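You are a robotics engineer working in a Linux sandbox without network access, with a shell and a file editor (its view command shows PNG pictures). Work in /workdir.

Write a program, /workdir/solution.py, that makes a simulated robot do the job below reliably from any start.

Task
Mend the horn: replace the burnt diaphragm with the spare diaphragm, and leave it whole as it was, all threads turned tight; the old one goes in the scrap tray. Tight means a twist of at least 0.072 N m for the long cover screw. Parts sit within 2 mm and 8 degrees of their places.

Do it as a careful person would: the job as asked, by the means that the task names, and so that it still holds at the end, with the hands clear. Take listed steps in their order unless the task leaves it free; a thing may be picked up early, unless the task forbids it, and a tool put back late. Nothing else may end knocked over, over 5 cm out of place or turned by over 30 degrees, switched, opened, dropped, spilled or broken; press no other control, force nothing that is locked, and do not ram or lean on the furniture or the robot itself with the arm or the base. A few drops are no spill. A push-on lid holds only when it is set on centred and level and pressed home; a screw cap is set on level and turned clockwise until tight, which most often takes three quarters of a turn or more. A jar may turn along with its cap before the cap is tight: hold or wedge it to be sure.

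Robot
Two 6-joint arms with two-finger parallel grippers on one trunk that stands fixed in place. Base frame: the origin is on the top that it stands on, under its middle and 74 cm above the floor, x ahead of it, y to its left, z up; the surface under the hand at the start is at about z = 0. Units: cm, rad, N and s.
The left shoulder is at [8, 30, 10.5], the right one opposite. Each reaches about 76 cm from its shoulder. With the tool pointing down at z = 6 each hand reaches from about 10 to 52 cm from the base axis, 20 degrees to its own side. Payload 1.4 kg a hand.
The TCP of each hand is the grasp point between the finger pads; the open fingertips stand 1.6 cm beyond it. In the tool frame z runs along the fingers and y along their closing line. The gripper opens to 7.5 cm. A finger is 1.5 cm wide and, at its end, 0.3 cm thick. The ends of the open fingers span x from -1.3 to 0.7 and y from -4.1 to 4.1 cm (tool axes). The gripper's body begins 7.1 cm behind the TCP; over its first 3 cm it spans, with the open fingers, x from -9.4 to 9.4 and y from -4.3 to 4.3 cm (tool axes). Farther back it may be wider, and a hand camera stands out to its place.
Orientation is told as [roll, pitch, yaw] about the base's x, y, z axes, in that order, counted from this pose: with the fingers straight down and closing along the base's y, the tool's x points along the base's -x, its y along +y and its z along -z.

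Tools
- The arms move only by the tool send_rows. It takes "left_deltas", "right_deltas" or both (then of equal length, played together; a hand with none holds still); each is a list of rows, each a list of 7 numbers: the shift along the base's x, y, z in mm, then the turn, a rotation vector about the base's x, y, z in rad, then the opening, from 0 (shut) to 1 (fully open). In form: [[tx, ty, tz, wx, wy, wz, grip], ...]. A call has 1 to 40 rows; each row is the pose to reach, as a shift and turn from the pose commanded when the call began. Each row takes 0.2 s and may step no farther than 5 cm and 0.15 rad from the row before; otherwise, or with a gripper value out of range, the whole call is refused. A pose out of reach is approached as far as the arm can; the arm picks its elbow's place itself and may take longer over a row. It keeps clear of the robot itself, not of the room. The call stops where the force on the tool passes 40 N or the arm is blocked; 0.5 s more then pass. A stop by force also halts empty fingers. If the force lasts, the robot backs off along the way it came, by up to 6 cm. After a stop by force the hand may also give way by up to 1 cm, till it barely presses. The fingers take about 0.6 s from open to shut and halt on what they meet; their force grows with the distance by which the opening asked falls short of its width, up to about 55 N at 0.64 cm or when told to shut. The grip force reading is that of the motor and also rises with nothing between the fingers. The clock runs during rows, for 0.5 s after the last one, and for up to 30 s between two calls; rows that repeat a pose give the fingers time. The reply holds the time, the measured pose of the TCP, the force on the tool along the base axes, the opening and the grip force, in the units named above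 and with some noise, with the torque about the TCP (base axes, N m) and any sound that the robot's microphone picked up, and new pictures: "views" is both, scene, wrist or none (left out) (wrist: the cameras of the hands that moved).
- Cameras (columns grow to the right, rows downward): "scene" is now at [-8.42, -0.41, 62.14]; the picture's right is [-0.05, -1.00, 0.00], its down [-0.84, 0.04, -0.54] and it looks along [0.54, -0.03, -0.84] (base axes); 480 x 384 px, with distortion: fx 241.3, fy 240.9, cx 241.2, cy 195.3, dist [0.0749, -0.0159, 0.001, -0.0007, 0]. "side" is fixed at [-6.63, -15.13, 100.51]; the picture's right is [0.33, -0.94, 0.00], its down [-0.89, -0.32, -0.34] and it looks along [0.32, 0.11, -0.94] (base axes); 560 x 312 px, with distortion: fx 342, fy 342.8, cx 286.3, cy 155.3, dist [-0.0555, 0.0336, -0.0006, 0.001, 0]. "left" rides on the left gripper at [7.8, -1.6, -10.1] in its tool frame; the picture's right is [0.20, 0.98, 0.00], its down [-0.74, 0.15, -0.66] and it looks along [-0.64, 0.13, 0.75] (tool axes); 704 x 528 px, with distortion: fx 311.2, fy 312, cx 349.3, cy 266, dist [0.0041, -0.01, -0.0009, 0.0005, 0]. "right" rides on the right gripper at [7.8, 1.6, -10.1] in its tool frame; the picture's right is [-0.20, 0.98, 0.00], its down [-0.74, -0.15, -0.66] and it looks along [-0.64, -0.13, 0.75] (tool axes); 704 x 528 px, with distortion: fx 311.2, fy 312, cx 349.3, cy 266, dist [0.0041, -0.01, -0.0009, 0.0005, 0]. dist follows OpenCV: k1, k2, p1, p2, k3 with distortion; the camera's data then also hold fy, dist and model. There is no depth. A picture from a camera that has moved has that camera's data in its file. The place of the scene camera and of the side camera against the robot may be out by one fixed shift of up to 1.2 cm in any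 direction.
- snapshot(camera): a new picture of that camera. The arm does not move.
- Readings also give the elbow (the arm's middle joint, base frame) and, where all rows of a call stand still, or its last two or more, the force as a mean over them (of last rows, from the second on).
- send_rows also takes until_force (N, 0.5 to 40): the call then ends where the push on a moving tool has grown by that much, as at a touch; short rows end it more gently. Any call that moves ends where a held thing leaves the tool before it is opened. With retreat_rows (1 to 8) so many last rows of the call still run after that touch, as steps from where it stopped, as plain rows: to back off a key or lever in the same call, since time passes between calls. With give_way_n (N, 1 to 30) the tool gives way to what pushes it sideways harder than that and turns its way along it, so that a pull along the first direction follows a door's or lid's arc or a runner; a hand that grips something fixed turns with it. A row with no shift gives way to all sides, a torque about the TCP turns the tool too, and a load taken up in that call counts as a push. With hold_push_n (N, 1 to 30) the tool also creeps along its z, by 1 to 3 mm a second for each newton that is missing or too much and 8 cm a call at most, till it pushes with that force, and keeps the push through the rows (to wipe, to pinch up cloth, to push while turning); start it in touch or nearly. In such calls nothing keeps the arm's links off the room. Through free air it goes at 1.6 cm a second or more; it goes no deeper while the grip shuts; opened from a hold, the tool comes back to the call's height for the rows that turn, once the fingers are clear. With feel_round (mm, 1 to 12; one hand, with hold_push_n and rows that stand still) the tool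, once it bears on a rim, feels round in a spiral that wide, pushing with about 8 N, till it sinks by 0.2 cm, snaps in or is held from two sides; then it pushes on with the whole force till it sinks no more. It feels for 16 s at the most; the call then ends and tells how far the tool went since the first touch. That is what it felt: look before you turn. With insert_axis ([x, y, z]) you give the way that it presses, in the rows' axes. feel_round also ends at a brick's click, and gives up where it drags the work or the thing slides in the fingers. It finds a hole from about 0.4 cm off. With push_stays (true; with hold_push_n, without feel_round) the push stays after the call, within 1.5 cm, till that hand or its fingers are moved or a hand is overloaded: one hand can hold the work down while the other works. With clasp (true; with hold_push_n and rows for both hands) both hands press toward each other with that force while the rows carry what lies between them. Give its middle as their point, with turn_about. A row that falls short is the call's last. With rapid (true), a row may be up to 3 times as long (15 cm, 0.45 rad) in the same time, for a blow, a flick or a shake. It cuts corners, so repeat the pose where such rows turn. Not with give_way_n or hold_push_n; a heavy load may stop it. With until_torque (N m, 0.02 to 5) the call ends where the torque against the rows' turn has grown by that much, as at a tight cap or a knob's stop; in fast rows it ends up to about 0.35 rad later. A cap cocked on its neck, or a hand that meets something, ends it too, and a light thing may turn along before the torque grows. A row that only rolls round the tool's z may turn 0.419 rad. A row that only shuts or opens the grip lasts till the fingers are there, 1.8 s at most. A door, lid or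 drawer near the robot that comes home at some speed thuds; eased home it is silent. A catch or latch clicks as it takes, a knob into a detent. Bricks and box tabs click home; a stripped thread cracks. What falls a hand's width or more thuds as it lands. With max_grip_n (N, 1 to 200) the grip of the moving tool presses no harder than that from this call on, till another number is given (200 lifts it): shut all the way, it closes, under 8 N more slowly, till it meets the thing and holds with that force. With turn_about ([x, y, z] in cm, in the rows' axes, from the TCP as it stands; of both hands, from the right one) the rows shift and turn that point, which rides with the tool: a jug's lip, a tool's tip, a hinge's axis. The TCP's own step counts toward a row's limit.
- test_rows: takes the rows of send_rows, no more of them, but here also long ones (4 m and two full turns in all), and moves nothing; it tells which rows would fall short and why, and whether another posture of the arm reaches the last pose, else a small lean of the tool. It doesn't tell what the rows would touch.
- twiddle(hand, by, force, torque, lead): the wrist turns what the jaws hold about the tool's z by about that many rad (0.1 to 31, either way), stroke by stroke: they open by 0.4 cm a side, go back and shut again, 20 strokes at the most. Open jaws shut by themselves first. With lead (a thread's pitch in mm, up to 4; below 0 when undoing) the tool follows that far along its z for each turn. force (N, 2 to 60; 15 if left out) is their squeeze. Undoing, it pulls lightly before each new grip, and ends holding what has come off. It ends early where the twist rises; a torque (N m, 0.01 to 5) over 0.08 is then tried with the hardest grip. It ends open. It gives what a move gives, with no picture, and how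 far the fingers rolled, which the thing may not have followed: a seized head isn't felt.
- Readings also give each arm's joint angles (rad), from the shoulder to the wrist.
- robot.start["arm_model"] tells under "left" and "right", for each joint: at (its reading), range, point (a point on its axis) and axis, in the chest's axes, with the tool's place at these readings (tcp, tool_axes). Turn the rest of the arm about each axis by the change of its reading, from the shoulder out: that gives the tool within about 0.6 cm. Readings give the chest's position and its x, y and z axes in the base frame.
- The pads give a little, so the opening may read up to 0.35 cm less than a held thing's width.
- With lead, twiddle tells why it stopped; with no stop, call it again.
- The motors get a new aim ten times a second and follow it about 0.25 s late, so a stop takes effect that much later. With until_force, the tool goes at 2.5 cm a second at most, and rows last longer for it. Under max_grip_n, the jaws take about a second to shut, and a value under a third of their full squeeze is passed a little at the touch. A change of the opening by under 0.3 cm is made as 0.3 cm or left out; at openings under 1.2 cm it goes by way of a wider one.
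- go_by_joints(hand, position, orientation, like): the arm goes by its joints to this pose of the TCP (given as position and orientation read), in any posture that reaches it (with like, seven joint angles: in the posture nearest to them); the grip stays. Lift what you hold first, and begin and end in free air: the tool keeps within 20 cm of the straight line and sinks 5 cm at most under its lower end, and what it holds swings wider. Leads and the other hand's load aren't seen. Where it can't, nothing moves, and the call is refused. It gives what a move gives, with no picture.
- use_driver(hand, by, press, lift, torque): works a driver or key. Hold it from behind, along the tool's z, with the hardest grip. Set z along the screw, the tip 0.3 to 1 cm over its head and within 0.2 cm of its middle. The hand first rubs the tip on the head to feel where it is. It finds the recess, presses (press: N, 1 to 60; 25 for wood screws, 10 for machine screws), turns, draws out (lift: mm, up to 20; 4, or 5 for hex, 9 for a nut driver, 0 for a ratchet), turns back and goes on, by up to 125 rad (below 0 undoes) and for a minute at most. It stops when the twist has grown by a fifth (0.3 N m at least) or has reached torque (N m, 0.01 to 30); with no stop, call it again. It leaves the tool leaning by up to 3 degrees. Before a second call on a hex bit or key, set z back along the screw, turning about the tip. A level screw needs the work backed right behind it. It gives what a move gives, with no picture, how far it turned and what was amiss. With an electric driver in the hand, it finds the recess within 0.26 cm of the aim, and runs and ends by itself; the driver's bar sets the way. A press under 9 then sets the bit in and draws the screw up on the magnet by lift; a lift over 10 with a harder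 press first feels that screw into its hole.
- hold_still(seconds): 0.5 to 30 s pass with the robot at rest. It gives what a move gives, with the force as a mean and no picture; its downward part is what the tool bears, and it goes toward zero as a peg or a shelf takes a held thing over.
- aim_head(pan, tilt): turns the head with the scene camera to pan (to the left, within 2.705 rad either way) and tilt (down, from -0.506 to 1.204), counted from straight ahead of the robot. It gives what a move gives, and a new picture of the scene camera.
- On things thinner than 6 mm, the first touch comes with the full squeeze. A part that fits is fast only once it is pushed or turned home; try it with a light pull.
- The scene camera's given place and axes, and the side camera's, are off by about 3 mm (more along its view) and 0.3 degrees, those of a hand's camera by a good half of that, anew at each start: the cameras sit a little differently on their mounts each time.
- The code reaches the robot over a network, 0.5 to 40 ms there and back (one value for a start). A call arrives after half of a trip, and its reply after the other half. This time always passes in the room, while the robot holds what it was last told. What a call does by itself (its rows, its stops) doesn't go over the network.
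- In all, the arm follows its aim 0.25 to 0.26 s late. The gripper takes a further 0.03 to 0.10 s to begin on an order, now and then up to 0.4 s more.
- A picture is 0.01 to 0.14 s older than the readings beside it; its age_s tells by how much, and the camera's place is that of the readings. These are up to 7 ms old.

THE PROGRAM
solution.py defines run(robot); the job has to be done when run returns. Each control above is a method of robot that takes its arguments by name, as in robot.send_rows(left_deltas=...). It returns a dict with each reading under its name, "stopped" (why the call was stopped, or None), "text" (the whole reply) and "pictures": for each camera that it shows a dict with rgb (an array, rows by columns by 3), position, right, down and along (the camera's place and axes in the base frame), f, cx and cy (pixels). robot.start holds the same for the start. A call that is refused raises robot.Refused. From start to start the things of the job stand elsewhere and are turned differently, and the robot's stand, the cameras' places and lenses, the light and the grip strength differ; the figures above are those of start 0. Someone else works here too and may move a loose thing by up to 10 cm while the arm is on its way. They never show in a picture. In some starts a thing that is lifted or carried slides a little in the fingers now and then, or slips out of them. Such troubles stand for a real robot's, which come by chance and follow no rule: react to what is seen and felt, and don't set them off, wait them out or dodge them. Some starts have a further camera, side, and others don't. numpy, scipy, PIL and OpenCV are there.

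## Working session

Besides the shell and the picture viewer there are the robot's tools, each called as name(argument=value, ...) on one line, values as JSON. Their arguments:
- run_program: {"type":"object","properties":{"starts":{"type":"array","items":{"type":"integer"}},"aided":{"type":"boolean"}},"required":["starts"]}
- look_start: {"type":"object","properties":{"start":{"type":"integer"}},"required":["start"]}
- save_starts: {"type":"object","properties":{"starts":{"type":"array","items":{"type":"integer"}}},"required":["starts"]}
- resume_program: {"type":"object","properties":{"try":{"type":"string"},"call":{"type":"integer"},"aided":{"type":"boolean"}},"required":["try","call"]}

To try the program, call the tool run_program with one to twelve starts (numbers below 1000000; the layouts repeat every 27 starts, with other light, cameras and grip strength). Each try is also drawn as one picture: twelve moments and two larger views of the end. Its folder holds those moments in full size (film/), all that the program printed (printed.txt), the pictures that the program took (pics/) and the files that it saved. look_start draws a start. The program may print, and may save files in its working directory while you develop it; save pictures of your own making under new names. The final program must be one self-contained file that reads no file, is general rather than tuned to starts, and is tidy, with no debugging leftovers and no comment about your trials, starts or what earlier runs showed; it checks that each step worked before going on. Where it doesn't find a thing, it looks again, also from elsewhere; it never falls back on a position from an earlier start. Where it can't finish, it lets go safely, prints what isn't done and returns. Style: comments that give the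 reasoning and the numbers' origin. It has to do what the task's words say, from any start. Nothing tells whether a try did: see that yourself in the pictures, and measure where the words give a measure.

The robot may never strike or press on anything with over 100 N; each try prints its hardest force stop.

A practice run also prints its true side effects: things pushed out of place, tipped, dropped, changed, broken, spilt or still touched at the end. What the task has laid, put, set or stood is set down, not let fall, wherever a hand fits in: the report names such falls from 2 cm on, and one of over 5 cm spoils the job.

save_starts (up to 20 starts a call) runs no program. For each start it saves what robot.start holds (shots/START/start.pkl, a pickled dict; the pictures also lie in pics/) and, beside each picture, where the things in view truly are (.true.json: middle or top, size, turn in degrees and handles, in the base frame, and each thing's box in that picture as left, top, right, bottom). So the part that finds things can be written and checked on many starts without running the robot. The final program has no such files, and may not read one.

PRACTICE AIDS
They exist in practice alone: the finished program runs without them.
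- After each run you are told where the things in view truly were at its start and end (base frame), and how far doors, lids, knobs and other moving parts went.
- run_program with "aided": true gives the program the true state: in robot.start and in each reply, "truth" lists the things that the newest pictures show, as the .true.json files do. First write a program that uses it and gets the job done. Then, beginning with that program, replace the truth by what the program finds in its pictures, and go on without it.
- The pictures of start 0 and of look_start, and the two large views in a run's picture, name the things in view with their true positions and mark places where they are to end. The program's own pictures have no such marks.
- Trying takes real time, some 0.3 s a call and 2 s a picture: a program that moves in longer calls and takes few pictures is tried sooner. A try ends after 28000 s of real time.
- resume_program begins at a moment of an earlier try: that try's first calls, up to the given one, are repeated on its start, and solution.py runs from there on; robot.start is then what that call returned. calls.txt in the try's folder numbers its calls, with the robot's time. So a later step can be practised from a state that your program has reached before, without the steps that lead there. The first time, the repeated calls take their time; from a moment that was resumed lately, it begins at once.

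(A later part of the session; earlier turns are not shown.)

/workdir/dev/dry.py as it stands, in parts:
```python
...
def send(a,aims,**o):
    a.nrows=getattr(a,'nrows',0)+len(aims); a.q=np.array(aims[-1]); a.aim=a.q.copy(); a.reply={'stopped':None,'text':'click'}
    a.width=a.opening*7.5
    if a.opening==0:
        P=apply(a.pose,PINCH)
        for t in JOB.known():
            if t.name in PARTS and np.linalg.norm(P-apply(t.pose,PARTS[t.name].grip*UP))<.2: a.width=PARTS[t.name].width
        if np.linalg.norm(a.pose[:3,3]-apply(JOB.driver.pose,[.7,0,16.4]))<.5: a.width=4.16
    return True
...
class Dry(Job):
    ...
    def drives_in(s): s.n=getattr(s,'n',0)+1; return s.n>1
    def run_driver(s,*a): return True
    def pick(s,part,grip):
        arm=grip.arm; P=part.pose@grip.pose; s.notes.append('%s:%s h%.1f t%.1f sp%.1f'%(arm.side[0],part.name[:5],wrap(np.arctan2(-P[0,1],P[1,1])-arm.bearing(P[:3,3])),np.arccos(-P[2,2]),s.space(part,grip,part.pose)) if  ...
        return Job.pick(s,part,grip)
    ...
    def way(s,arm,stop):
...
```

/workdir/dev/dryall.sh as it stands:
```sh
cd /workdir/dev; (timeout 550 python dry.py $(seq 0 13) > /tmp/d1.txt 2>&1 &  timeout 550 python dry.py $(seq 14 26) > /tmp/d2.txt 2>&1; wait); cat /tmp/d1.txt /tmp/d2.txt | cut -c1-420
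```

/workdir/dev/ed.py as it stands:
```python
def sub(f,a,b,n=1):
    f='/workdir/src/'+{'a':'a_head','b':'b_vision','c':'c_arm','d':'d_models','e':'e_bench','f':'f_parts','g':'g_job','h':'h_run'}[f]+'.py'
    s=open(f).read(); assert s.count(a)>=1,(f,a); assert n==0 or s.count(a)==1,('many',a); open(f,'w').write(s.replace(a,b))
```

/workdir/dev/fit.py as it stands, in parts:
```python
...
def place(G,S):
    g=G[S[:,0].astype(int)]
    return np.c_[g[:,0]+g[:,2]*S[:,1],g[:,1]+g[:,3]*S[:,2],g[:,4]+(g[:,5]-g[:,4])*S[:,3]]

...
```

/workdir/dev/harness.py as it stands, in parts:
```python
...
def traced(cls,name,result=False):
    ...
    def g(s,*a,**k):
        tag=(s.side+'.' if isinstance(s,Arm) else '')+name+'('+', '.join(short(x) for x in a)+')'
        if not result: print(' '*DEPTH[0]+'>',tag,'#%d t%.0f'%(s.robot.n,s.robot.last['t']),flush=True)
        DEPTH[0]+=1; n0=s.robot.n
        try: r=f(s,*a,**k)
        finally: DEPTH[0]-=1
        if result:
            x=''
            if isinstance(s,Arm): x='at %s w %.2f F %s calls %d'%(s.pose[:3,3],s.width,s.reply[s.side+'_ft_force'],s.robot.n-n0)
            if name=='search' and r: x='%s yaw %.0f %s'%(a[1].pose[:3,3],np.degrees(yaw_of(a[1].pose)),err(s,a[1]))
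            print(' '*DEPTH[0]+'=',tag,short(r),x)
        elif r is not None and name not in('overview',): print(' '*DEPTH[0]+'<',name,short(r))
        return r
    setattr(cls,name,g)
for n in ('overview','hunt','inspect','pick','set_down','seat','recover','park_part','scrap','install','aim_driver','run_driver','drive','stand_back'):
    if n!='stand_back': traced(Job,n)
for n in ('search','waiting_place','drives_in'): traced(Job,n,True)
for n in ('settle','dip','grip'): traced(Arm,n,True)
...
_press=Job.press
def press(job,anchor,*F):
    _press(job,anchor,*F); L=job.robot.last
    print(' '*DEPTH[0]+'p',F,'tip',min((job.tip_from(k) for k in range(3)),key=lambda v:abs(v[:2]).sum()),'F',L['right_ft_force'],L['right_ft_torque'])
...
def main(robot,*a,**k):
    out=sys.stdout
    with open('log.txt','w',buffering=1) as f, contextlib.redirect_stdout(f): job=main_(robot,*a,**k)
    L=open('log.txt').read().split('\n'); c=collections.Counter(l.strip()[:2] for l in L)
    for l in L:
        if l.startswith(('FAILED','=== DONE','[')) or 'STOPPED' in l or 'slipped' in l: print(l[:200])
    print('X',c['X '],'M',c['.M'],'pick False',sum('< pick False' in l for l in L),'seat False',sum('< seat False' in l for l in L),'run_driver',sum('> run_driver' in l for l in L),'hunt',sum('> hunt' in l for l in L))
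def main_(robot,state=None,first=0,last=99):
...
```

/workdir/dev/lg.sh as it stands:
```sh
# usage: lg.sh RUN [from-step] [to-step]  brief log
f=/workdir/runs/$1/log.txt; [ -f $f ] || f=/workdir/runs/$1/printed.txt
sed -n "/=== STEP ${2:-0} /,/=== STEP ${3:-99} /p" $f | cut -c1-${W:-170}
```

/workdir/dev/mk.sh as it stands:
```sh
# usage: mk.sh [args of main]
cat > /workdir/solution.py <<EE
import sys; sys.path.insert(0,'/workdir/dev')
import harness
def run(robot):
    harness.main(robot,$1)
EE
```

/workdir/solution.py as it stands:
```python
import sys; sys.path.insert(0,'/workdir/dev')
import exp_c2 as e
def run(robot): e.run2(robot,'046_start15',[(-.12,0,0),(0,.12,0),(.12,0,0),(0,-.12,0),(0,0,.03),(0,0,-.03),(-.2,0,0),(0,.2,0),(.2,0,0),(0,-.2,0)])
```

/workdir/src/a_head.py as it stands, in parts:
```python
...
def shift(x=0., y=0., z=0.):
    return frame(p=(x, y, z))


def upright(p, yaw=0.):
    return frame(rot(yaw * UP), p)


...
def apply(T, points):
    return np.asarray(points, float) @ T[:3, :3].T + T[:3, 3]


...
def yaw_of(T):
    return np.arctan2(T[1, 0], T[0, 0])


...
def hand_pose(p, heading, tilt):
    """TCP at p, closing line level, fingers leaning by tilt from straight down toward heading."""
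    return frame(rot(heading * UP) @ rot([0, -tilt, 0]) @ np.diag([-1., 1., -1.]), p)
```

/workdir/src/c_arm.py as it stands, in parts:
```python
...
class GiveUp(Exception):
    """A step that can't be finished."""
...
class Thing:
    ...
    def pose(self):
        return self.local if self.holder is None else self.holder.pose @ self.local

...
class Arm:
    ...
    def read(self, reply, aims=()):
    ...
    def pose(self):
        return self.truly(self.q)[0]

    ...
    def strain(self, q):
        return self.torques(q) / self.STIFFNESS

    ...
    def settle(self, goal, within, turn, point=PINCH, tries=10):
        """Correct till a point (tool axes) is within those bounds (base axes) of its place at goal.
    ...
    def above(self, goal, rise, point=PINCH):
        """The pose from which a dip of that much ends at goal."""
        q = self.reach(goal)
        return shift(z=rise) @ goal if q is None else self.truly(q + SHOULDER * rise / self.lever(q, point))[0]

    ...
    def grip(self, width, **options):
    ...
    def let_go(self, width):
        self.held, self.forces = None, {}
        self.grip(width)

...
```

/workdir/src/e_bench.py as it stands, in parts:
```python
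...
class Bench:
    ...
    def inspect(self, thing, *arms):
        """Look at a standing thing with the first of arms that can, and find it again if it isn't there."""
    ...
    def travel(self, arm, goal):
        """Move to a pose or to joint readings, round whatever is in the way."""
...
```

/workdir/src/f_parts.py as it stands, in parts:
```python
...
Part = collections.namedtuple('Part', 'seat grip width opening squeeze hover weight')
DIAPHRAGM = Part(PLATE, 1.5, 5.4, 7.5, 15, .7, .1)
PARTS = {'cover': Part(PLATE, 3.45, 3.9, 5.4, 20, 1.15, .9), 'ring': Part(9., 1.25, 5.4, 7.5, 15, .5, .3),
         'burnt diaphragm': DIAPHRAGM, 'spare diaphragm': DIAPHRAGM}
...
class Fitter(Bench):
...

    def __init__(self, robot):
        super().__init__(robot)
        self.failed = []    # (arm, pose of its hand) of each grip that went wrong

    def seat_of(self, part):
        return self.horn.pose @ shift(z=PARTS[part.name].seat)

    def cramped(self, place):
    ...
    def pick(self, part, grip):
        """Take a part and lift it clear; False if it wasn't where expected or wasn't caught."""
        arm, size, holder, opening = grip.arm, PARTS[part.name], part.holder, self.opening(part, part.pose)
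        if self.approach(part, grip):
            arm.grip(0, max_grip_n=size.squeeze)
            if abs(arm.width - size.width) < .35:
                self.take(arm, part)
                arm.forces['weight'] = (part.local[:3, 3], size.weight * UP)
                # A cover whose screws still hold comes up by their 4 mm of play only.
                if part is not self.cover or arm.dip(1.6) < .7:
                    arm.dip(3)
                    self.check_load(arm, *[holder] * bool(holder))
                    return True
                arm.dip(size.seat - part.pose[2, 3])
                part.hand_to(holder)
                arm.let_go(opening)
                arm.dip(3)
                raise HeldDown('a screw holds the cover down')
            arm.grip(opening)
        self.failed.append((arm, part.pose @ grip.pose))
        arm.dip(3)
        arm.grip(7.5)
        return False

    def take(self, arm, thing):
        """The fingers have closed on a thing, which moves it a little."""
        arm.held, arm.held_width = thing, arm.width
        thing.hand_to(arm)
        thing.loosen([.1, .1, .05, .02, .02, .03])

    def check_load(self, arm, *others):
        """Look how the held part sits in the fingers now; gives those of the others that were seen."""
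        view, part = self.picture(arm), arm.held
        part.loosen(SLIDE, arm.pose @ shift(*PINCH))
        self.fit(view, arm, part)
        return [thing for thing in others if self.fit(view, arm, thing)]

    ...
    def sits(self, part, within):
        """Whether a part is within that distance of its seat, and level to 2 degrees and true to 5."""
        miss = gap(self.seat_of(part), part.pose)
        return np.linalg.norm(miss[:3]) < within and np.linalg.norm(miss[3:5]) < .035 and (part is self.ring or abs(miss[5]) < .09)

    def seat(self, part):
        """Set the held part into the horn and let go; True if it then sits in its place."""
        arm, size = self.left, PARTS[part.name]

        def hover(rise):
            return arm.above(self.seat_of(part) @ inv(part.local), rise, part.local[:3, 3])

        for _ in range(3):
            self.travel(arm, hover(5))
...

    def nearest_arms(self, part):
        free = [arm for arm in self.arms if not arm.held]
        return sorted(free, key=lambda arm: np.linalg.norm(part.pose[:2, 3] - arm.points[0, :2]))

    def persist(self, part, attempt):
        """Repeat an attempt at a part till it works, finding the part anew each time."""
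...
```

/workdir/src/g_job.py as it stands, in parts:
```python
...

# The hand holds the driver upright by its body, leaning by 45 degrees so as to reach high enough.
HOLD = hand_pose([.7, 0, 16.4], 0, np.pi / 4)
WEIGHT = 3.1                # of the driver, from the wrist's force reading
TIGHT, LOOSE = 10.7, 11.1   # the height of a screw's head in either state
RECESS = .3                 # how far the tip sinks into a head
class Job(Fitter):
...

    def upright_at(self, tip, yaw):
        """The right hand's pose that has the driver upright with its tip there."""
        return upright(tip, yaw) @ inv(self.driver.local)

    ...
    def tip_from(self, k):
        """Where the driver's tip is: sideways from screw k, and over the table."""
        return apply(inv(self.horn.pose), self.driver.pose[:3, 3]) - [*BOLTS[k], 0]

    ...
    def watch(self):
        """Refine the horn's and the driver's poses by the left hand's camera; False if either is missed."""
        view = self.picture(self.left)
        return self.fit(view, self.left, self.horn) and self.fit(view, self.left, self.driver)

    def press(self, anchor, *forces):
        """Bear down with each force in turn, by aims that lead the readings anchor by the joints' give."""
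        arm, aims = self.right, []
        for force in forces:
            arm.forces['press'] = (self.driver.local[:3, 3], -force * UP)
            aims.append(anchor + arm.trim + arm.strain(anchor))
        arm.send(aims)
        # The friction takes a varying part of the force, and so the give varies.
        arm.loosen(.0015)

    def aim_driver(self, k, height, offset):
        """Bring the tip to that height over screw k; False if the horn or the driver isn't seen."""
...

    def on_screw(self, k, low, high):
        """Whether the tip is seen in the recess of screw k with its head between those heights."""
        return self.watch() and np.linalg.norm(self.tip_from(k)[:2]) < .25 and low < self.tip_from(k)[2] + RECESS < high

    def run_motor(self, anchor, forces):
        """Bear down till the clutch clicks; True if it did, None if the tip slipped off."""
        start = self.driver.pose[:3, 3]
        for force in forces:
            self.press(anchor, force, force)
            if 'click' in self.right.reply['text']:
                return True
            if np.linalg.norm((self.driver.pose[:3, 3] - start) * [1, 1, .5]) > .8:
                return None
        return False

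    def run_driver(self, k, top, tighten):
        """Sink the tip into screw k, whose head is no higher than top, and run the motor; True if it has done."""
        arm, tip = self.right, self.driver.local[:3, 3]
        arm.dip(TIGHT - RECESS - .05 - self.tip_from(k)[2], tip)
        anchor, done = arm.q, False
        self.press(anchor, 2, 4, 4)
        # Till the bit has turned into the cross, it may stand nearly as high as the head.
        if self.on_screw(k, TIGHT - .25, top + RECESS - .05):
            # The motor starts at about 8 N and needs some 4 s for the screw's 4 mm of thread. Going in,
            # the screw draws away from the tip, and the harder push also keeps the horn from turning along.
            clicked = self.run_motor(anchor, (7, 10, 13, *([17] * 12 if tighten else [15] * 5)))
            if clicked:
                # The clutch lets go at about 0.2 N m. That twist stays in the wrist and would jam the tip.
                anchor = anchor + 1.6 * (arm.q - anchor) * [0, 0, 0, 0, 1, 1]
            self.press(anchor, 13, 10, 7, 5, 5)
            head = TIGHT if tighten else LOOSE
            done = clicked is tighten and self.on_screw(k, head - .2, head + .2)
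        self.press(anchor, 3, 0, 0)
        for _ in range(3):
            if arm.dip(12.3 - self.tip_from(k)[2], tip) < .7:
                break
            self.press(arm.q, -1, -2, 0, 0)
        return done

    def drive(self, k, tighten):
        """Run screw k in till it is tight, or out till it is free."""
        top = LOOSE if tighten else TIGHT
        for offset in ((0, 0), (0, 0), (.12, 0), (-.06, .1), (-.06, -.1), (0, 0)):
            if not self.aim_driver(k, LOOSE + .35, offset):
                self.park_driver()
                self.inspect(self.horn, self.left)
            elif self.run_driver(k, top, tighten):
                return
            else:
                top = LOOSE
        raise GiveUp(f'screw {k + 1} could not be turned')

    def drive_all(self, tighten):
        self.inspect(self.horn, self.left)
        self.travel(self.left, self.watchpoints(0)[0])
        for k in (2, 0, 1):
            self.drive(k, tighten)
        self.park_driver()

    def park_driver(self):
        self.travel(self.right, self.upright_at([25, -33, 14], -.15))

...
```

```bash
cd /workdir && cp -r src src_bak4 && cat dev/ed.py && cd dev && cat > /tmp/e1.py <<'EE'
from ed import sub
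import re
s=open('/workdir/src/f_parts.py').read()
a=s.index('    def seat(self, part):'); b=s.index('    def nearest_arms')
s=s[:a]+'''    def hover(self, part, rise):
        """The left hand's pose that has a part that far over its seat: the cover level, the others ready to dip."""
        seated = self.seat_of(part) @ inv(part.local)
        return shift(z=rise) @ seated if part is self.cover else self.left.above(seated, rise, part.local[:3, 3])

    def line_up(self, part):
        """Bring the held part just over its seat; False if the horn is lost from sight on the way."""
        arm, low = self.left, PARTS[part.name].hover
        self.travel(arm, self.hover(part, 5))
        for rise in (2.8, low + .5 * (part is self.cover), None):
            if not self.check_load(arm, self.horn):
                return False
            if rise is not None:
                arm.go(self.hover(part, rise), pace=.8)
        for _ in range(4):
            arm.settle(self.hover(part, low), (.06, .06, .12), .012, part.local[:3, 3])
            if len(self.see(arm, self.horn, part)) < 2:
                return False
            miss = np.linalg.norm((part.pose - self.hover(part, low) @ part.local)[:2, 3])
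            if miss < .09:
                break
        return miss < .15

    def seat(self, part):
        """Set the held part into the horn and let go; True if it then sits in its place."""
        arm, size = self.left, PARTS[part.name]
        for _ in range(3):
            if self.line_up(part):
                break
            arm.dip(size.seat + 5 - part.pose[2, 3])
            self.inspect(self.horn, arm)
        else:
            raise GiveUp(f'the {part.name} could not be lined up with the horn')
        # The cover's screws hang 5 mm out of it. If it is held while they enter their threads, they are
        # wrenched aside and jam. So it is let go with their tips just over the holes, and they guide it home.
        if part is not self.cover:
            arm.dip(size.seat - part.pose[2, 3] - .05, part.local[:3, 3])
            # A part that has landed on the rim of its seat is eased sideways till it drops in.
            for _ in range(3):
                if not self.check_load(arm, self.horn) or self.sits(part, .13):
                    break
                arm.settle(self.hover(part, -.05), (.06, .06, .1), .02, part.local[:3, 3], tries=3)
        part.put(upright(size.seat * UP, yaw_of(inv(self.horn.pose) @ part.pose)), np.repeat([.15, .03], 3), self.horn)
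        arm.let_go(size.opening)
        arm.dip(3)
        seen = self.see(arm, self.horn, part)
        arm.grip(7.5)
        # The task allows 2 mm and 8 degrees; the rest is left for the camera's error.
        return len(seen) == 2 and self.sits(part, .16)

'''+s[b:]
open('/workdir/src/f_parts.py','w').write(s)
sub('f','''                # A cover whose screws still hold comes up by their 4 mm of play only.
                if part is not self.cover or arm.dip(1.6) < .7:
''','''                if part is not self.cover or holder is None or self.cover_comes_free():
''')
sub('f','''    def take(self, arm, thing):''','''    def cover_comes_free(self):
        """Lift the cover a little. If a screw holds, it stays down, tilts, or drags the light horn along."""
        before = self.horn.pose
        if self.left.dip(1.6) > .7 or not self.check_load(self.left, self.horn):
            return False
        lift = gap(self.seat_of(self.cover), self.cover.pose)
        return lift[2] > .8 and np.linalg.norm(lift[3:5]) < .15 and np.linalg.norm(gap(before, self.horn.pose)[:3]) < .5

    def take(self, arm, thing):''')
sub('f',"Part(PLATE, 3.45, 3.9, 5.4, 20, 1.15, .9)","Part(PLATE, 3.45, 3.9, 5.4, 20, .8, .9)")
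sub('g','''leaning by 45 degrees so as to reach high enough.
HOLD = hand_pose([.7, 0, 16.4], 0, np.pi / 4)''','''leaning by 55 degrees so as to reach high enough.
HOLD = hand_pose([.5, 0, 15.8], 0, np.radians(55))''')
sub('g','''    def on_screw(self, k, low, high):
        """Whether the tip is seen in the recess of screw k with its head between those heights."""
        return self.watch() and np.linalg.norm(self.tip_from(k)[:2]) < .25 and low < self.tip_from(k)[2] + RECESS < high
''','''    def on_screw(self, k, within, low, high):
        """Whether the tip is seen within that distance of screw k, in a head that stands between those heights."""
        seen, tip = self.watch(), self.tip_from(k)
        return seen and np.linalg.norm(tip[:2]) < within and low < tip[2] + RECESS < high
''')
sub('g',"self.on_screw(k, TIGHT - .25, top + RECESS - .05)","self.on_screw(k, .3, TIGHT - .25, top + RECESS - .05)")
sub('g','''            done = clicked is tighten and self.on_screw(k, head - .2, head + .2)''','''            # The push shifts the screw and the cover by their play, about a millimetre each.
            done = clicked is tighten and self.on_screw(k, .45, head - .2, head + .2)''')
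sub('g','''        top = LOOSE if tighten else TIGHT
        for offset in ((0, 0), (0, 0), (.12, 0), (-.06, .1), (-.06, -.1), (0, 0)):
            if not self.aim_driver(k, LOOSE + .35, offset):
                self.park_driver()
                self.inspect(self.horn, self.left)
            elif self.run_driver(k, top, tighten):
                return
            else:
                top = LOOSE
''','''        top, offset = LOOSE if tighten else TIGHT, np.zeros(2)
        for _ in range(9):
            if not self.aim_driver(k, LOOSE + .35, offset):
                self.park_driver()
                self.inspect(self.horn, self.left)
                continue
            anchor = self.sink_tip(k)
            # Till the bit has turned into the cross, it may stand nearly as high as the head.
            landed = self.on_screw(k, .3, TIGHT - .25, top + RECESS - .05)
            # The tip strays much the same way each time it comes down, so the next aim allows for that.
            offset = np.clip(.6 * (offset - self.tip_from(k)[:2]), -.2, .2)
            done = landed and self.run_driver(k, anchor, tighten)
            self.draw_tip(k)
            if done:
                return
            top = LOOSE
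''')
s=open('/workdir/src/g_job.py').read()
a=s.index('    def run_driver('); b=s.index('    def drive(')
s=s[:a]+'''    def sink_tip(self, k):
        """Lower the tip into screw k and lean on it lightly."""
        self.right.dip(TIGHT - RECESS - .05 - self.tip_from(k)[2], self.driver.local[:3, 3])
        self.anchor = self.right.q
        self.press(2, 4, 4)

    def run_driver(self, k, tighten):
        """Run the motor with the tip in screw k; True if the screw is then seen tight, or loose."""
        # The motor starts at about 8 N and needs some 4 s for the screw's 4 mm of thread. Going in,
        # the screw draws away from the tip, and the harder push also keeps the horn from turning along.
        clicked = self.run_motor((7, 10, 13, *([17] * 12 if tighten else [15] * 5)))
        if clicked:
            # The clutch lets go at about 0.2 N m. That twist stays in the wrist and would jam the tip.
            self.anchor = self.anchor + 1.6 * (self.right.q - self.anchor) * [0, 0, 0, 0, 1, 1]
        self.press(13, 10, 7, 5, 5)
        # The push shifts the screw and the cover by their play, about a millimetre each.
        head = TIGHT if tighten else LOOSE
        return clicked is tighten and self.on_screw(k, .45, head - .2, head + .2)

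    def draw_tip(self, k):
        """Ease off and lift the tip out of screw k, with a light tug if it sticks."""
        self.press(3, 0, 0)
        for _ in range(3):
            if self.right.dip(12.3 - self.tip_from(k)[2], self.driver.local[:3, 3]) < .7:
                break
            self.anchor = self.right.q
            self.press(-1, -2, 0, 0)

'''+s[b:]
open('/workdir/src/g_job.py','w').write(s)
sub('g','anchor = self.sink_tip(k)','self.sink_tip(k)')
sub('g','self.run_driver(k, anchor, tighten)','self.run_driver(k, tighten)')
sub('g','''    def press(self, anchor, *forces):
        """Bear down with each force in turn, by aims that lead the readings anchor by the joints' give."""''','''    def press(self, *forces):
        """Bear down with each force in turn, by aims that lead the anchor by the joints' give."""''')
sub('g','aims.append(anchor + arm.trim + arm.strain(anchor))','aims.append(self.anchor + arm.trim + arm.strain(self.anchor))')
sub('g','def run_motor(self, anchor, forces):','def run_motor(self, forces):')
sub('g','self.press(anchor, force, force)','self.press(force, force)')
sub('g','''    def upright_at(self, tip, yaw):''','''    def __init__(self, robot):
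        super().__init__(robot)
        self.stood = None       # the driver's pose in the block before it was taken
        self.mouth = None       # the right arm's readings, the hold and the block's pose as the tip left the hole
        self.anchor = None      # the right arm's readings as the tip came to rest in a screw

    def upright_at(self, tip, yaw):''')
EE
python /tmp/e1.py 2>&1 | tail -3 || true; PYTHONPATH=. python /tmp/e1.py; python - <<'EE'
s=open('harness.py').read()
s=s.replace("def press(job,anchor,*F):\n    _press(job,anchor,*F)","def press(job,*F):\n    _press(job,*F)")
s=s.replace("'aim_driver','run_driver',","'aim_driver','sink_tip','run_driver','line_up',")
s=s.replace("('search','waiting_place','drives_in')","('search','waiting_place','drives_in','on_screw','cover_comes_free','sits')")
s=s.replace("            if name=='search' and r:","            if name=='on_screw': x=s.tip_from(a[0])\n            if name=='sits': x=(gap(s.seat_of(a[0]),a[0].pose)*[10,10,10,57,57,57]).round(1)\n            if name=='cover_comes_free': x=(gap(s.seat_of(s.cover),s.cover.pose)*[10,10,10,57,57,57]).round(1)\n            if name=='search' and r:")
s=s.replace("'run_driver',sum(","'sink',sum('> sink_tip' in l for l in L),'run_driver',sum(")
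open('harness.py','w').write(s)
s=open('dry.py').read()
s=s.replace("apply(JOB.driver.pose,[.7,0,16.4])","apply(JOB.driver.pose,HOLD[:3,3])").replace("    def run_driver(s,*a): return True\n","    def run_driver(s,*a): return True\n    def on_screw(s,*a): return True\n")
open('dry.py','w').write(s)
EE
bash dryall.sh | cut -c1-200
```

```text
def sub(f,a,b,n=1):
    f='/workdir/src/'+{'a':'a_head','b':'b_vision','c':'c_arm','d':'d_models','e':'e_bench','f':'f_parts','g':'g_job','h':'h_run'}[f]+'.py'
    s=open(f).read(); assert s.count(a)>=1,(f,a); assert n==0 or s.count(a)==1,('many',a); open(f,'w').write(s.replace(a,b))
  File "/tmp/e1.py", line 1, in <module>
    from ed import sub
ModuleNotFoundError: No module named 'ed'
0 4s rows 1794 >(40,33) >(25,-7) >(39,18) l:spare h-1.3 t0.6 sp2.4 l:ring h0.0 t0.6 sp2.1 l:cover h0.0 t0.6 sp4.3
1 5s rows 1929 r:spare h0.2 t0.3 sp2.7 >(18,-2) >(35,39) >(17,-10) >(34,23) l:spare h0.0 t0.6 sp2.4 l:ring h-0.0 t0.6 sp2.1 l:cover h-0.0 t0.6 sp4.3
2 6s rows 1930 r:spare h-0.6 t0.6 sp2.1 >(23,-13) >(40,33) >(12,-7) >(39,18) l:spare h0.0 t0.6 sp2.4 l:ring h-0.0 t0.6 sp2.1 l:cover h-0.0 t0.6 sp4.3
3 7s rows 1894 r:spare h-1.0 t0.1 sp1.8 >(17,-10) >(35,-0) >(36,27) >(34,13) l:spare h0.0 t0.6 sp2.4 l:ring h0.0 t0.6 sp2.1 l:cover h0.0 t0.6 sp2.8
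4 10s rows 2192 [0 views r spare diaphragm] l:spare h-0.8 t0.6 sp1.0 >(30,40) >(24,49) >(17,-10) >(29,13) l:spare h-0.6 t0.6 sp2.1 l:ring h0.2 t0.6 sp2.1 l:cover h0.0 t0.6 sp4.3
5 8s rows 1936 r:spare h0.1 t0.3 sp2.7 >(23,-13) >(40,33) >(12,-7) >(39,18) l:spare h0.0 t0.6 sp2.4 l:ring h-0.0 t0.6 sp2.1 l:cover h-0.0 t0.6 sp4.3
6 7s rows 1997 l:spare h-1.5 t0.3 sp2.2 >(21,-9) >(40,33) >(12,-7) >(39,18) l:spare h0.0 t0.6 sp2.4 l:ring h-0.0 t0.6 sp2.1 l:cover h-0.0 t0.6 sp4.3
7 5s rows 1835 >(40,33) >(29,42) >(39,18) l:spare h-1.0 t0.6 sp2.2 l:ring h-0.0 t0.6 sp2.1 l:cover h0.0 t0.6 sp4.3
8 6s rows 2105 l:spare h-1.5 t0.3 sp1.4 >(17,-10) >(31,35) >(31,47) >(34,18) l:spare h0.0 t0.6 sp2.4 l:ring h-0.0 t0.6 sp2.1 l:cover h-0.0 t0.6 sp4.3
9 8s rows 1994 r:spare h0.9 t0.6 sp2.0 >(12,-7) [1 views r tool block] >(31,35) >(26,47) >(29,18) l:spare h0.0 t0.6 sp2.4 l:ring h-0.0 t0.6 sp2.1 l:cover h-0.0 t0.6 sp4.3
10 7s rows 1891 r:spare h-1.3 t0.3 sp2.5 >(17,-10) >(35,-0) >(36,27) >(34,13) l:spare h0.0 t0.6 sp2.4 l:ring h0.0 t0.6 sp2.1 l:cover h0.0 t0.6 sp2.8
11 8s rows 1967 r:spare h0.1 t0.3 sp2.7 >(17,2) >(34,49) >(22,10) >(34,33) l:spare h0.0 t0.6 sp2.4 l:ring h-0.2 t0.6 sp2.1 l:cover h-0.0 t0.6 sp3.2
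12 8s rows 1991 l:spare h-1.3 t0.1 sp2.8 >(14,1) >(34,49) >(22,10) >(34,33) l:spare h0.0 t0.6 sp2.4 l:ring h-0.2 t0.6 sp2.1 l:cover h-0.0 t0.6 sp3.2
13 7s rows 1869 >(18,7) >(12,-7) >(34,33) l:spare h-0.3 t0.6 sp1.3 l:ring h-0.0 t0.6 sp2.1 l:cover h-0.2 t0.6 sp2.1
14 5s rows 1934 r:spare h-0.0 t0.3 sp2.7 >(17,-10) >(35,39) >(21,-0) >(34,23) l:spare h0.0 t0.6 sp2.4 l:ring h-0.0 t0.6 sp2.1 l:cover h-0.0 t0.6 sp4.3
15 10s rows 1986 r:spare h0.5 t0.3 sp2.4 >(18,-2) >(35,39) >(17,-10) >(34,23) l:spare h0.5 t0.6 sp2.4 l:ring h0.0 t0.6 sp2.1 l:cover h0.0 t0.6 sp4.3
16 7s rows 1950 r:spare h-0.6 t0.1 sp2.2 >(23,-13) >(40,33) >(12,-7) >(39,18) l:spare h0.0 t0.6 sp2.4 l:ring h-0.0 t0.6 sp2.1 l:cover h-0.0 t0.6 sp4.3
17 8s rows 1926 r:spare h-0.4 t0.3 sp2.2 >(17,-10) >(35,-0) >(32,27) >(34,13) l:spare h0.0 t0.6 sp2.4 l:ring h-0.0 t0.6 sp2.1 l:cover h-0.0 t0.6 sp2.8
18 7s rows 2085 l:spare h0.1 t0.3 sp2.5 >(15,-3) >(35,39) >(26,47) >(34,23) l:spare h-0.0 t0.6 sp2.4 l:ring h0.0 t0.6 sp2.1 l:cover h0.0 t0.6 sp4.3
19 6s rows 2068 l:spare h1.4 t0.3 sp2.7 >(17,-10) >(40,33) >(29,42) >(39,18) l:spare h0.0 t0.6 sp2.4 l:ring h0.0 t0.6 sp2.1 l:cover h-0.0 t0.6 sp4.3
20 9s rows 2041 r:spare h0.1 t0.3 sp2.7 >(12,-7) >(30,40) >(24,49) >(29,18) l:spare h0.0 t0.6 sp2.4 l:ring h-0.6 t0.6 sp2.0 l:cover h0.0 t0.6 sp4.3
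21 4s rows 1823 >(40,33) >(29,42) >(39,18) l:spare h-0.5 t0.6 sp2.4 l:ring h0.0 t0.6 sp2.1 l:cover h0.0 t0.6 sp4.3
22 7s rows 1916 r:spare h0.1 t0.3 sp2.6 >(23,-13) >(40,33) >(12,-7) >(39,18) l:spare h0.0 t0.6 sp2.4 l:ring h-0.0 t0.6 sp2.1 l:cover h-0.0 t0.6 sp4.3
23 12s rows 2055 l:spare h1.5 t0.3 sp1.8 >(14,1) >(35,39) >(26,47) >(34,23) l:spare h-0.0 t0.6 sp2.4 l:ring h0.0 t0.6 sp2.1 l:cover h0.0 t0.6 sp4.3
24 7s rows 1977 l:spare h0.4 t0.6 sp2.4 >(17,-10) >(35,-0) >(32,27) >(34,13) l:spare h0.0 t0.6 sp2.4 l:ring h-0.0 t0.6 sp2.1 l:cover h-0.0 t0.6 sp2.8
25 8s rows 2074 l:spare h1.4 t0.3 sp2.7 >(23,-13) >(40,33) >(12,-7) >(39,18) l:spare h0.0 t0.6 sp2.4 l:ring h-0.0 t0.6 sp2.1 l:cover h-0.0 t0.6 sp4.3
26 8s rows 1960 r:spare h-0.3 t0.3 sp2.2 >(17,-10) >(35,39) >(21,-0) >(34,23) l:spare h0.0 t0.6 sp2.4 l:ring h0.0 t0.6 sp2.1 l:cover h0.0 t0.6 sp4.3
```

```bash
cd /workdir/dev && cat > /tmp/e2.py <<'EE'
from ed import sub
sub('c','def dip(self, rise, point=PINCH, brisk=False):','def dip(self, rise, point=PINCH):')
sub('c','Unless it is to be brisk, it takes the last 5 mm in two further steps so as not to overshoot.','It takes the last 5 mm in two further steps so as not to overshoot.')
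sub('c','for share in (1, 1) if brisk else (max','for share in (max')
sub('c','(2 if brisk else .4)','.4')
sub('g','''        try:
            self.persist(self.cover, self.park_part)
        except HeldDown:
            self.drive_all(False)
            self.persist(self.cover, self.park_part)
''','''        for _ in range(2):
            with contextlib.suppress(HeldDown):
                return self.persist(self.cover, self.park_part)
            self.drive_all(False)
        self.persist(self.cover, self.park_part)
''')
EE
PYTHONPATH=. python /tmp/e2.py; bash mk.sh ""
```

```text
(no output)
```

run_program(starts=[11,15,32,36], aided=true)

```text
start 11: the program ran to its end; ended at 833 s after 503 calls; force stops 0; side effects: none; picture: runs/053_start11/film.png
truly, at the start (base frame, cm): spare diaphragm middle [20.1, -10.7, 1.6], turned -167.0 degrees; blue driver cover middle [33.2, 5.0, 9.8], turned -90.0 degrees; scrap top [33.8, 33.0, 0.4], turned -90.0 degrees; scrap tray middle [33.8, 33.0, 1.5], turned -90.0 degrees; way bar (green end pushed in: it drives in; red: o middle [40.6, -23.9, 10.8], slid to -0.5 (shut -0.5, open 0.5); electric cross screwdriver middle [40.6, -24.3, 15.9], turned -12.0 degrees; electric cross screwdriver shaft middle [40.5, -24.4, 5.5], turned to 0.1 degrees (shut 0.0, open 360.0); spirit bottle middle [18.3, -23.0, 4.1], turned -91.0 degrees; tool block middle [44.6, -25.3, 3.5], turned -12.0 degrees; cross screwdriver middle [48.6, -26.2, 10.1], turned -12.0 degrees; screw block middle [21.8, 21.0, 1.3], turned -90.0 degrees; leaflet middle [57.8, 13.8, 13.3], turned -83.0 degrees; speaker horn middle [32.8, 5.0, 4.2], turned -90.0 degrees; pink packing pad middle [17.5, -12.4, 0.4], turned -121.0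 degrees
truly, at the end (base frame, cm): spare diaphragm middle [32.8, 5.0, 8.6], turned -89.0 degrees; blue driver cover middle [33.2, 4.9, 9.8], turned -91.0 degrees; long cover screw middle [36.8, 4.9, 9.0], turned -92.0 degrees; long cover screw middle [30.7, 8.5, 9.0], turned -123.0 degrees; long cover screw middle [30.6, 1.4, 9.0], turned -82.0 degrees; burnt diaphragm middle [33.8, 33.3, 1.2], turned -31.0 degrees; scrap top [33.8, 33.0, 0.4], turned -90.0 degrees; electric cross screwdriver middle [40.4, -24.2, 15.9], turned -11.0 degrees; way bar (green end pushed in: it drives in; red: o middle [40.3, -24.8, 10.9], slid to 0.5 (shut -0.5, open 0.5); spirit bottle middle [18.3, -23.0, 4.1], turned -91.0 degrees; screw block middle [21.8, 21.0, 1.3], turned -90.0 degrees; electric cross screwdriver shaft middle [40.4, -24.4, 5.5], turned to 8543.1 degrees (shut 0.0, open 360.0); scrap tray middle [33.8, 33.0, 1.5], turned -90.0 degrees; cross screwdriver middle [48.6, -26.2, 10.1], turned -12.0 degrees; tool block middle [44.6, -25.3, 3.5], turned -12.0 degrees; pink packing pad middle [17.5, -12.4, 0.4], turned -121.0 degrees
truly, parts that move: way bar (green end pushed in: it drives in; red: o slides from -5 (shut) to 5 (open) mm: -5 at the start, -5 to 5 on the way, 5 at the end; electric cross screwdriver shaft turns from 0 (shut) to 360 (open) degrees: 0.1 at the start, 0.1 to 14432.2 on the way, 8543.1 at the end
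=== DONE call 503 t 832.5 real 1217
X 0 M 1 pick False 0 seat False 0 sink 6 run_driver 6 hunt 0

start 15: the program ran to its end; ended at 855 s after 519 calls; force stops 0; side effects: none; picture: runs/053_start15/film.png
truly, at the start (base frame, cm): spare diaphragm middle [37.9, -20.8, 0.8], turned -3.0 degrees; blue driver cover middle [33.2, -5.0, 9.8], turned -90.0 degrees; scrap top [33.8, 23.0, 0.4], turned -90.0 degrees; cross screwdriver middle [39.9, -33.5, 10.1], turned 7.0 degrees; scrap tray middle [33.8, 23.0, 1.5], turned -90.0 degrees; way bar (green end pushed in: it drives in; red: o middle [31.6, -34.3, 10.9], slid to -0.5 (shut -0.5, open 0.5); tool block middle [35.8, -34.2, 3.5], turned 7.0 degrees; electric cross screwdriver middle [31.9, -34.9, 15.9], turned 12.0 degrees; electric cross screwdriver shaft middle [31.6, -34.7, 5.5], turned to 0.1 degrees (shut 0.0, open 360.0); pink packing pad middle [23.3, -23.0, 0.4], turned -90.0 degrees; speaker horn middle [32.8, -5.0, 4.2], turned -90.0 degrees; leaflet middle [58.5, -14.3, 13.3], turned -87.0 degrees; spirit bottle middle [18.3, -33.0, 4.1], turned -91.0 degrees; screw block middle [21.8, 11.0, 1.3], turned -90.0 degrees
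truly, at the end (base frame, cm): spare diaphragm middle [32.6, -5.1, 8.6], turned -90.0 degrees; blue driver cover middle [33.1, -5.1, 9.8], turned -91.0 degrees; long cover screw middle [36.7, -5.2, 9.0], turned 107.0 degrees; long cover screw middle [30.7, -1.5, 9.0], turned -130.0 degrees; burnt diaphragm middle [33.8, 23.2, 1.2], turned -51.0 degrees; scrap top [33.9, 23.0, 0.4], turned -90.0 degrees; electric cross screwdriver middle [31.8, -34.9, 15.9], turned 26.0 degrees; way bar (green end pushed in: it drives in; red: o middle [32.0, -35.3, 10.8], slid to 0.5 (shut -0.5, open 0.5); cross screwdriver middle [39.9, -33.5, 10.1], turned 7.0 degrees; electric cross screwdriver shaft middle [31.7, -34.7, 5.5], turned to 8270.8 degrees (shut 0.0, open 360.0); spirit bottle middle [18.3, -33.0, 4.1], turned -91.0 degrees; tool block middle [35.9, -34.2, 3.5], turned 7.0 degrees; pink packing pad middle [23.3, -23.0, 0.4], turned -90.0 degrees; scrap tray middle [33.9, 23.0, 1.5], turned -90.0 degrees; screw block middle [21.8, 11.0, 1.3], turned -90.0 degrees; speaker horn middle [32.6, -5.1, 4.2], turned -91.0 degrees
truly, parts that move: way bar (green end pushed in: it drives in; red: o slides from -5 (shut) to 5 (open) mm: -5 at the start, -5 to 5 on the way, 5 at the end; electric cross screwdriver shaft turns from 0 (shut) to 360 (open) degrees: 0.1 at the start, 0.1 to 14340.7 on the way, 8270.8 at the end
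=== DONE call 519 t 854.7 real 1225
X 0 M 0 pick False 0 seat False 0 sink 6 run_driver 6 hunt 0

start 32: the program ran to its end; ended at 853 s after 536 calls; force stops 0; side effects: none; picture: runs/053_start32/film.png
truly, at the start (base frame, cm): spare diaphragm middle [40.4, -26.7, 0.8], turned 146.0 degrees; blue driver cover middle [38.2, -10.0, 9.8], turned -90.0 degrees; scrap top [38.8, 18.0, 0.4], turned -90.0 degrees; cross screwdriver middle [41.0, -39.4, 10.1], turned 13.0 degrees; way bar (green end pushed in: it drives in; red: o middle [32.8, -40.7, 10.8], slid to -0.5 (shut -0.5, open 0.5); tool block middle [37.0, -40.3, 3.5], turned 13.0 degrees; electric cross screwdriver middle [32.9, -41.1, 15.9], turned 13.0 degrees; electric cross screwdriver shaft middle [32.9, -41.2, 5.5], turned to 0.1 degrees (shut 0.0, open 360.0); scrap tray middle [38.8, 18.0, 1.5], turned -90.0 degrees; pink packing pad middle [28.3, -28.0, 0.4], turned -90.0 degrees; spirit bottle middle [23.3, -38.0, 4.1], turned -91.0 degrees; speaker horn middle [37.8, -10.0, 4.2], turned -90.0 degrees; leaflet middle [63.5, -15.4, 13.3], turned -95.0 degrees; screw block middle [26.8, 6.0, 1.3], turned -90.0 degrees
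truly, at the end (base frame, cm): spare diaphragm middle [37.7, -10.1, 8.6], turned -91.0 degrees; blue driver cover middle [38.1, -10.0, 9.8], turned -91.0 degrees; long cover screw middle [41.8, -10.1, 9.0], turned -167.0 degrees; long cover screw middle [35.7, -6.4, 9.0], turned 60.0 degrees; long cover screw middle [35.5, -13.5, 9.0], turned -155.0 degrees; burnt diaphragm middle [39.2, 18.2, 1.2], turned -56.0 degrees; scrap top [38.9, 18.0, 0.4], turned -90.0 degrees; electric cross screwdriver middle [32.9, -41.5, 15.9], turned 12.0 degrees; way bar (green end pushed in: it drives in; red: o middle [33.0, -41.9, 10.8], slid to 0.5 (shut -0.5, open 0.5); cross screwdriver middle [41.0, -39.4, 10.1], turned 13.0 degrees; spirit bottle middle [23.3, -38.0, 4.1], turned -91.0 degrees; electric cross screwdriver shaft middle [32.9, -41.3, 5.5], turned to 7484.9 degrees (shut 0.0, open 360.0); pink packing pad middle [28.3, -28.0, 0.4], turned -90.0 degrees; tool block middle [37.0, -40.3, 3.5], turned 13.0 degrees; scrap tray middle [38.9, 18.0, 1.5], turned -90.0 degrees; speaker horn middle [37.7, -10.0, 4.2], turned -91.0 degrees
truly, parts that move: way bar (green end pushed in: it drives in; red: o slides from -5 (shut) to 5 (open) mm: -5 at the start, -5 to 5 on the way, 5 at the end; electric cross screwdriver shaft turns from 0 (shut) to 360 (open) degrees: 0.1 at the start, 0.1 to 13334.1 on the way, 7484.9 at the end
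=== DONE call 536 t 852.6 real 1259
X 0 M 1 pick False 0 seat False 0 sink 6 run_driver 6 hunt 0

start 36: the program ran to its end; ended at 95 s after 35 calls; force stops 0; side effects: none; picture: runs/053_start36/film.png
truly, at the start (base frame, cm): spare diaphragm middle [40.1, -13.5, 0.8], turned -74.0 degrees; blue driver cover middle [28.2, -10.0, 9.8], turned -90.0 degrees; scrap top [28.8, 18.0, 0.4], turned -90.0 degrees; cross screwdriver middle [32.8, -46.6, 10.1], turned -29.0 degrees; scrap tray middle [28.8, 18.0, 1.5], turned -90.0 degrees; electric cross screwdriver middle [25.7, -42.5, 15.9], turned -29.0 degrees; tool block middle [29.2, -44.6, 3.5], turned -29.0 degrees; leaflet middle [57.0, -12.4, 13.3], turned -87.0 degrees; speaker horn middle [27.8, -10.0, 4.2], turned -90.0 degrees; pink packing pad middle [18.3, -28.0, 0.4], turned -90.0 degrees; spirit bottle middle [13.3, -38.0, 4.1], turned -91.0 degrees; screw block middle [16.8, 6.0, 1.3], turned -90.0 degrees
truly, at the end (base frame, cm): spare diaphragm middle [42.6, -4.8, 0.8], turned -75.0 degrees; blue driver cover middle [28.2, -10.0, 9.8], turned -90.0 degrees; long cover screw middle [31.9, -10.0, 9.0], turned -90.0 degrees; long cover screw middle [25.8, -6.4, 9.0], turned -90.0 degrees; scrap top [28.8, 18.0, 0.4], turned -90.0 degrees; electric cross screwdriver middle [25.7, -42.5, 15.9], turned -29.0 degrees; way bar (green end pushed in: it drives in; red: o middle [25.8, -42.1, 10.8], slid to -0.5 (shut -0.5, open 0.5); electric cross screwdriver shaft middle [25.6, -42.5, 5.5], turned to 0.1 degrees (shut 0.0, open 360.0); spirit bottle middle [13.3, -38.0, 4.1], turned -91.0 degrees; cross screwdriver middle [32.8, -46.6, 10.1], turned -29.0 degrees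; tool block middle [29.2, -44.6, 3.5], turned -29.0 degrees; pink packing pad middle [18.3, -28.0, 0.4], turned -90.0 degrees; scrap tray middle [28.8, 18.0, 1.5], turned -90.0 degrees; speaker horn middle [27.8, -10.0, 4.2], turned -90.0 degrees; screw block middle [16.8, 6.0, 1.3], turned -90.0 degrees
truly, parts that move: way bar (green end pushed in: it drives in; red: o slides from -5 (shut) to 5 (open) mm: -5 at the start, -5 to -5 on the way, -5 at the end; electric cross screwdriver shaft turns from 0 (shut) to 360 (open) degrees: 0.1 at the start, 0.1 to 0.1 on the way, 0.1 at the end
FAILED take the driver GiveUp('the right arm is held up on its way')
['main_', 'take_driver', 'travel']
X 1 M 0 pick False 1 seat False 0 sink 0 run_driver 0 hunt 0
```

```bash
cd /workdir && W=190 bash dev/lg.sh 053_start36 0 | sed 's/ sd \[[^]]*\]//; s/  */ /g' | tail -38
```

```text
= search(view, horn) True [ 28.79 -10.11 0. ] yaw -1 ERR [ 9.9 -1.1 -0.5] mm yaw -1 tilt 0
= search(view, tool block) True [ 30.33 -45.05 0. ] yaw -28 ERR [11.3 -4.5 0. ] mm yaw 1 tilt 0
= search(view, scrap tray) True [30.98 18.54 0. ] yaw 1 ERR [21.8 5.4 0. ] mm yaw 1 tilt 0
= search(view, screw block) True [18.34 6.09 0. ] yaw 2 ERR [15.4 0.9 0. ] mm yaw 2 tilt 0
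= search(view, pad) True [ 19.7 -28.66 0. ] yaw -0 ERR [14. -6.6 0. ] mm yaw -0 tilt 0
= search(view, bottle) False 
= search(view, spare diaphragm) True [ 41.3 -13.7 0. ] yaw 20 ERR [12. -2. 0.] mm yaw 4 tilt 0
> inspect(horn, left) #9 t23
 . 12 l horn 0.88/113 step [-17.1 -16.5 6.9 -3.5 0.6 2.2] ERR [-0.2 5.2 -0.5] mm yaw 2 tilt 0
> inspect(horn, right) #12 t38
 . 15 r horn 0.93/143 step [ 0.4 -7. -3.4 -0.4 0.7 -1.2] ERR [ 0.8 4.6 -0.5] mm yaw 2 tilt 0
=== STEP 1 lay the spare diaphragm ready call 15 t 50.5 real 35
> inspect(spare diaphragm, right, left) #15 t50
 = search(view, spare diaphragm) True [ 40.4 -13.01 0. ] yaw 18 ERR [3. 4.9 0. ] mm yaw 2 tilt 0
 . 17 r spare diaphragm 0.94/163 step [ 0. -0. -1.5 -0.1 0.1 0. ] ERR [ 2.9 4.9 -1. ] mm yaw 2 tilt 0
> park_part(spare diaphragm) #17 t56
 = waiting_place(spare diaphragm, [29]) (right h1.05 t0.30,[12.45 -7.45 0. ]) 
 > pick(spare diaphragm, right h1.05 t0.30) #17 t56
 = right.grip(7.50) None at [ 40.86 -13.18 7.24] w 7.50 F [-0.4, 0.2, 0.1] calls 1
 . 20 r spare diaphragm 0.78/122 step [ 1.3 2. 0.9 0.1 -0.3 -0.1] ERR [ 2.3 5.9 -0.3] mm yaw 1 tilt 0
 X 22 r spare diaphragm 0.00/0 step [-0. -0. -0. -0. 0. -0.] ERR [-22.7 -81.1 -0.3] mm yaw 2 tilt 0
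 = right.dip(3) -0.04 at [ 41.12 -12.9 7.89] w 7.50 F [2.3, 0.5, -0.3] calls 3
 = right.grip(7.50) None at [ 41.12 -12.9 7.87] w 7.50 F [0.5, 0.8, 0.0] calls 1
 < pick False
< park_part False
> inspect(spare diaphragm, right, left) #26 t72
 = search(view, spare diaphragm) True [42.84 -4.03 0. ] yaw 17 ERR [2.4 7.7 0. ] mm yaw 2 tilt 0
 . 28 r spare diaphragm 0.90/140 step [ 0. 0. -1.7 0.2 0.1 -0. ] ERR [ 2.4 7.8 -1.2] mm yaw 2 tilt 0
 = search(view, spare diaphragm) True [42.78 -4.02 0. ] yaw 17 ERR [1.8 7.8 0. ] mm yaw 2 tilt 0
 . 30 r spare diaphragm 0.78/139 step [-0. -0. 2.9 0. -0.2 -0. ] ERR [1.5 7.6 1.5] mm yaw 2 tilt 0
=== STEP 2 take the driver call 30 t 80.6 real 62
> inspect(tool block, right) #30 t81
 . 32 r tool block 0.93/68 step [-12. 0.4 -3.5 0. 0.7 0. ] ERR [ 3.3 0.3 -0. ] mm yaw 1 tilt 0
 ## 33 right hand out of reach, approached as far as the arm can: row 5 (row 5: the arm would meet the robot's body; short by 0.9 cm and 0.052 rad)
 ## 34 right hand out of reach, approached as far as the arm can: row 1 (row 1: the arm would meet the robot's body; short by 0.8 cm and 0.052 rad)
 ## 35 right hand out of reach, approached as far as the arm can: row 1 (row 1: the arm would meet the robot's body; short by 0.8 cm and 0.052 rad)
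FAILED take the driver GiveUp('the right arm is held up on its way')
['main_', 'take_driver', 'travel']
```

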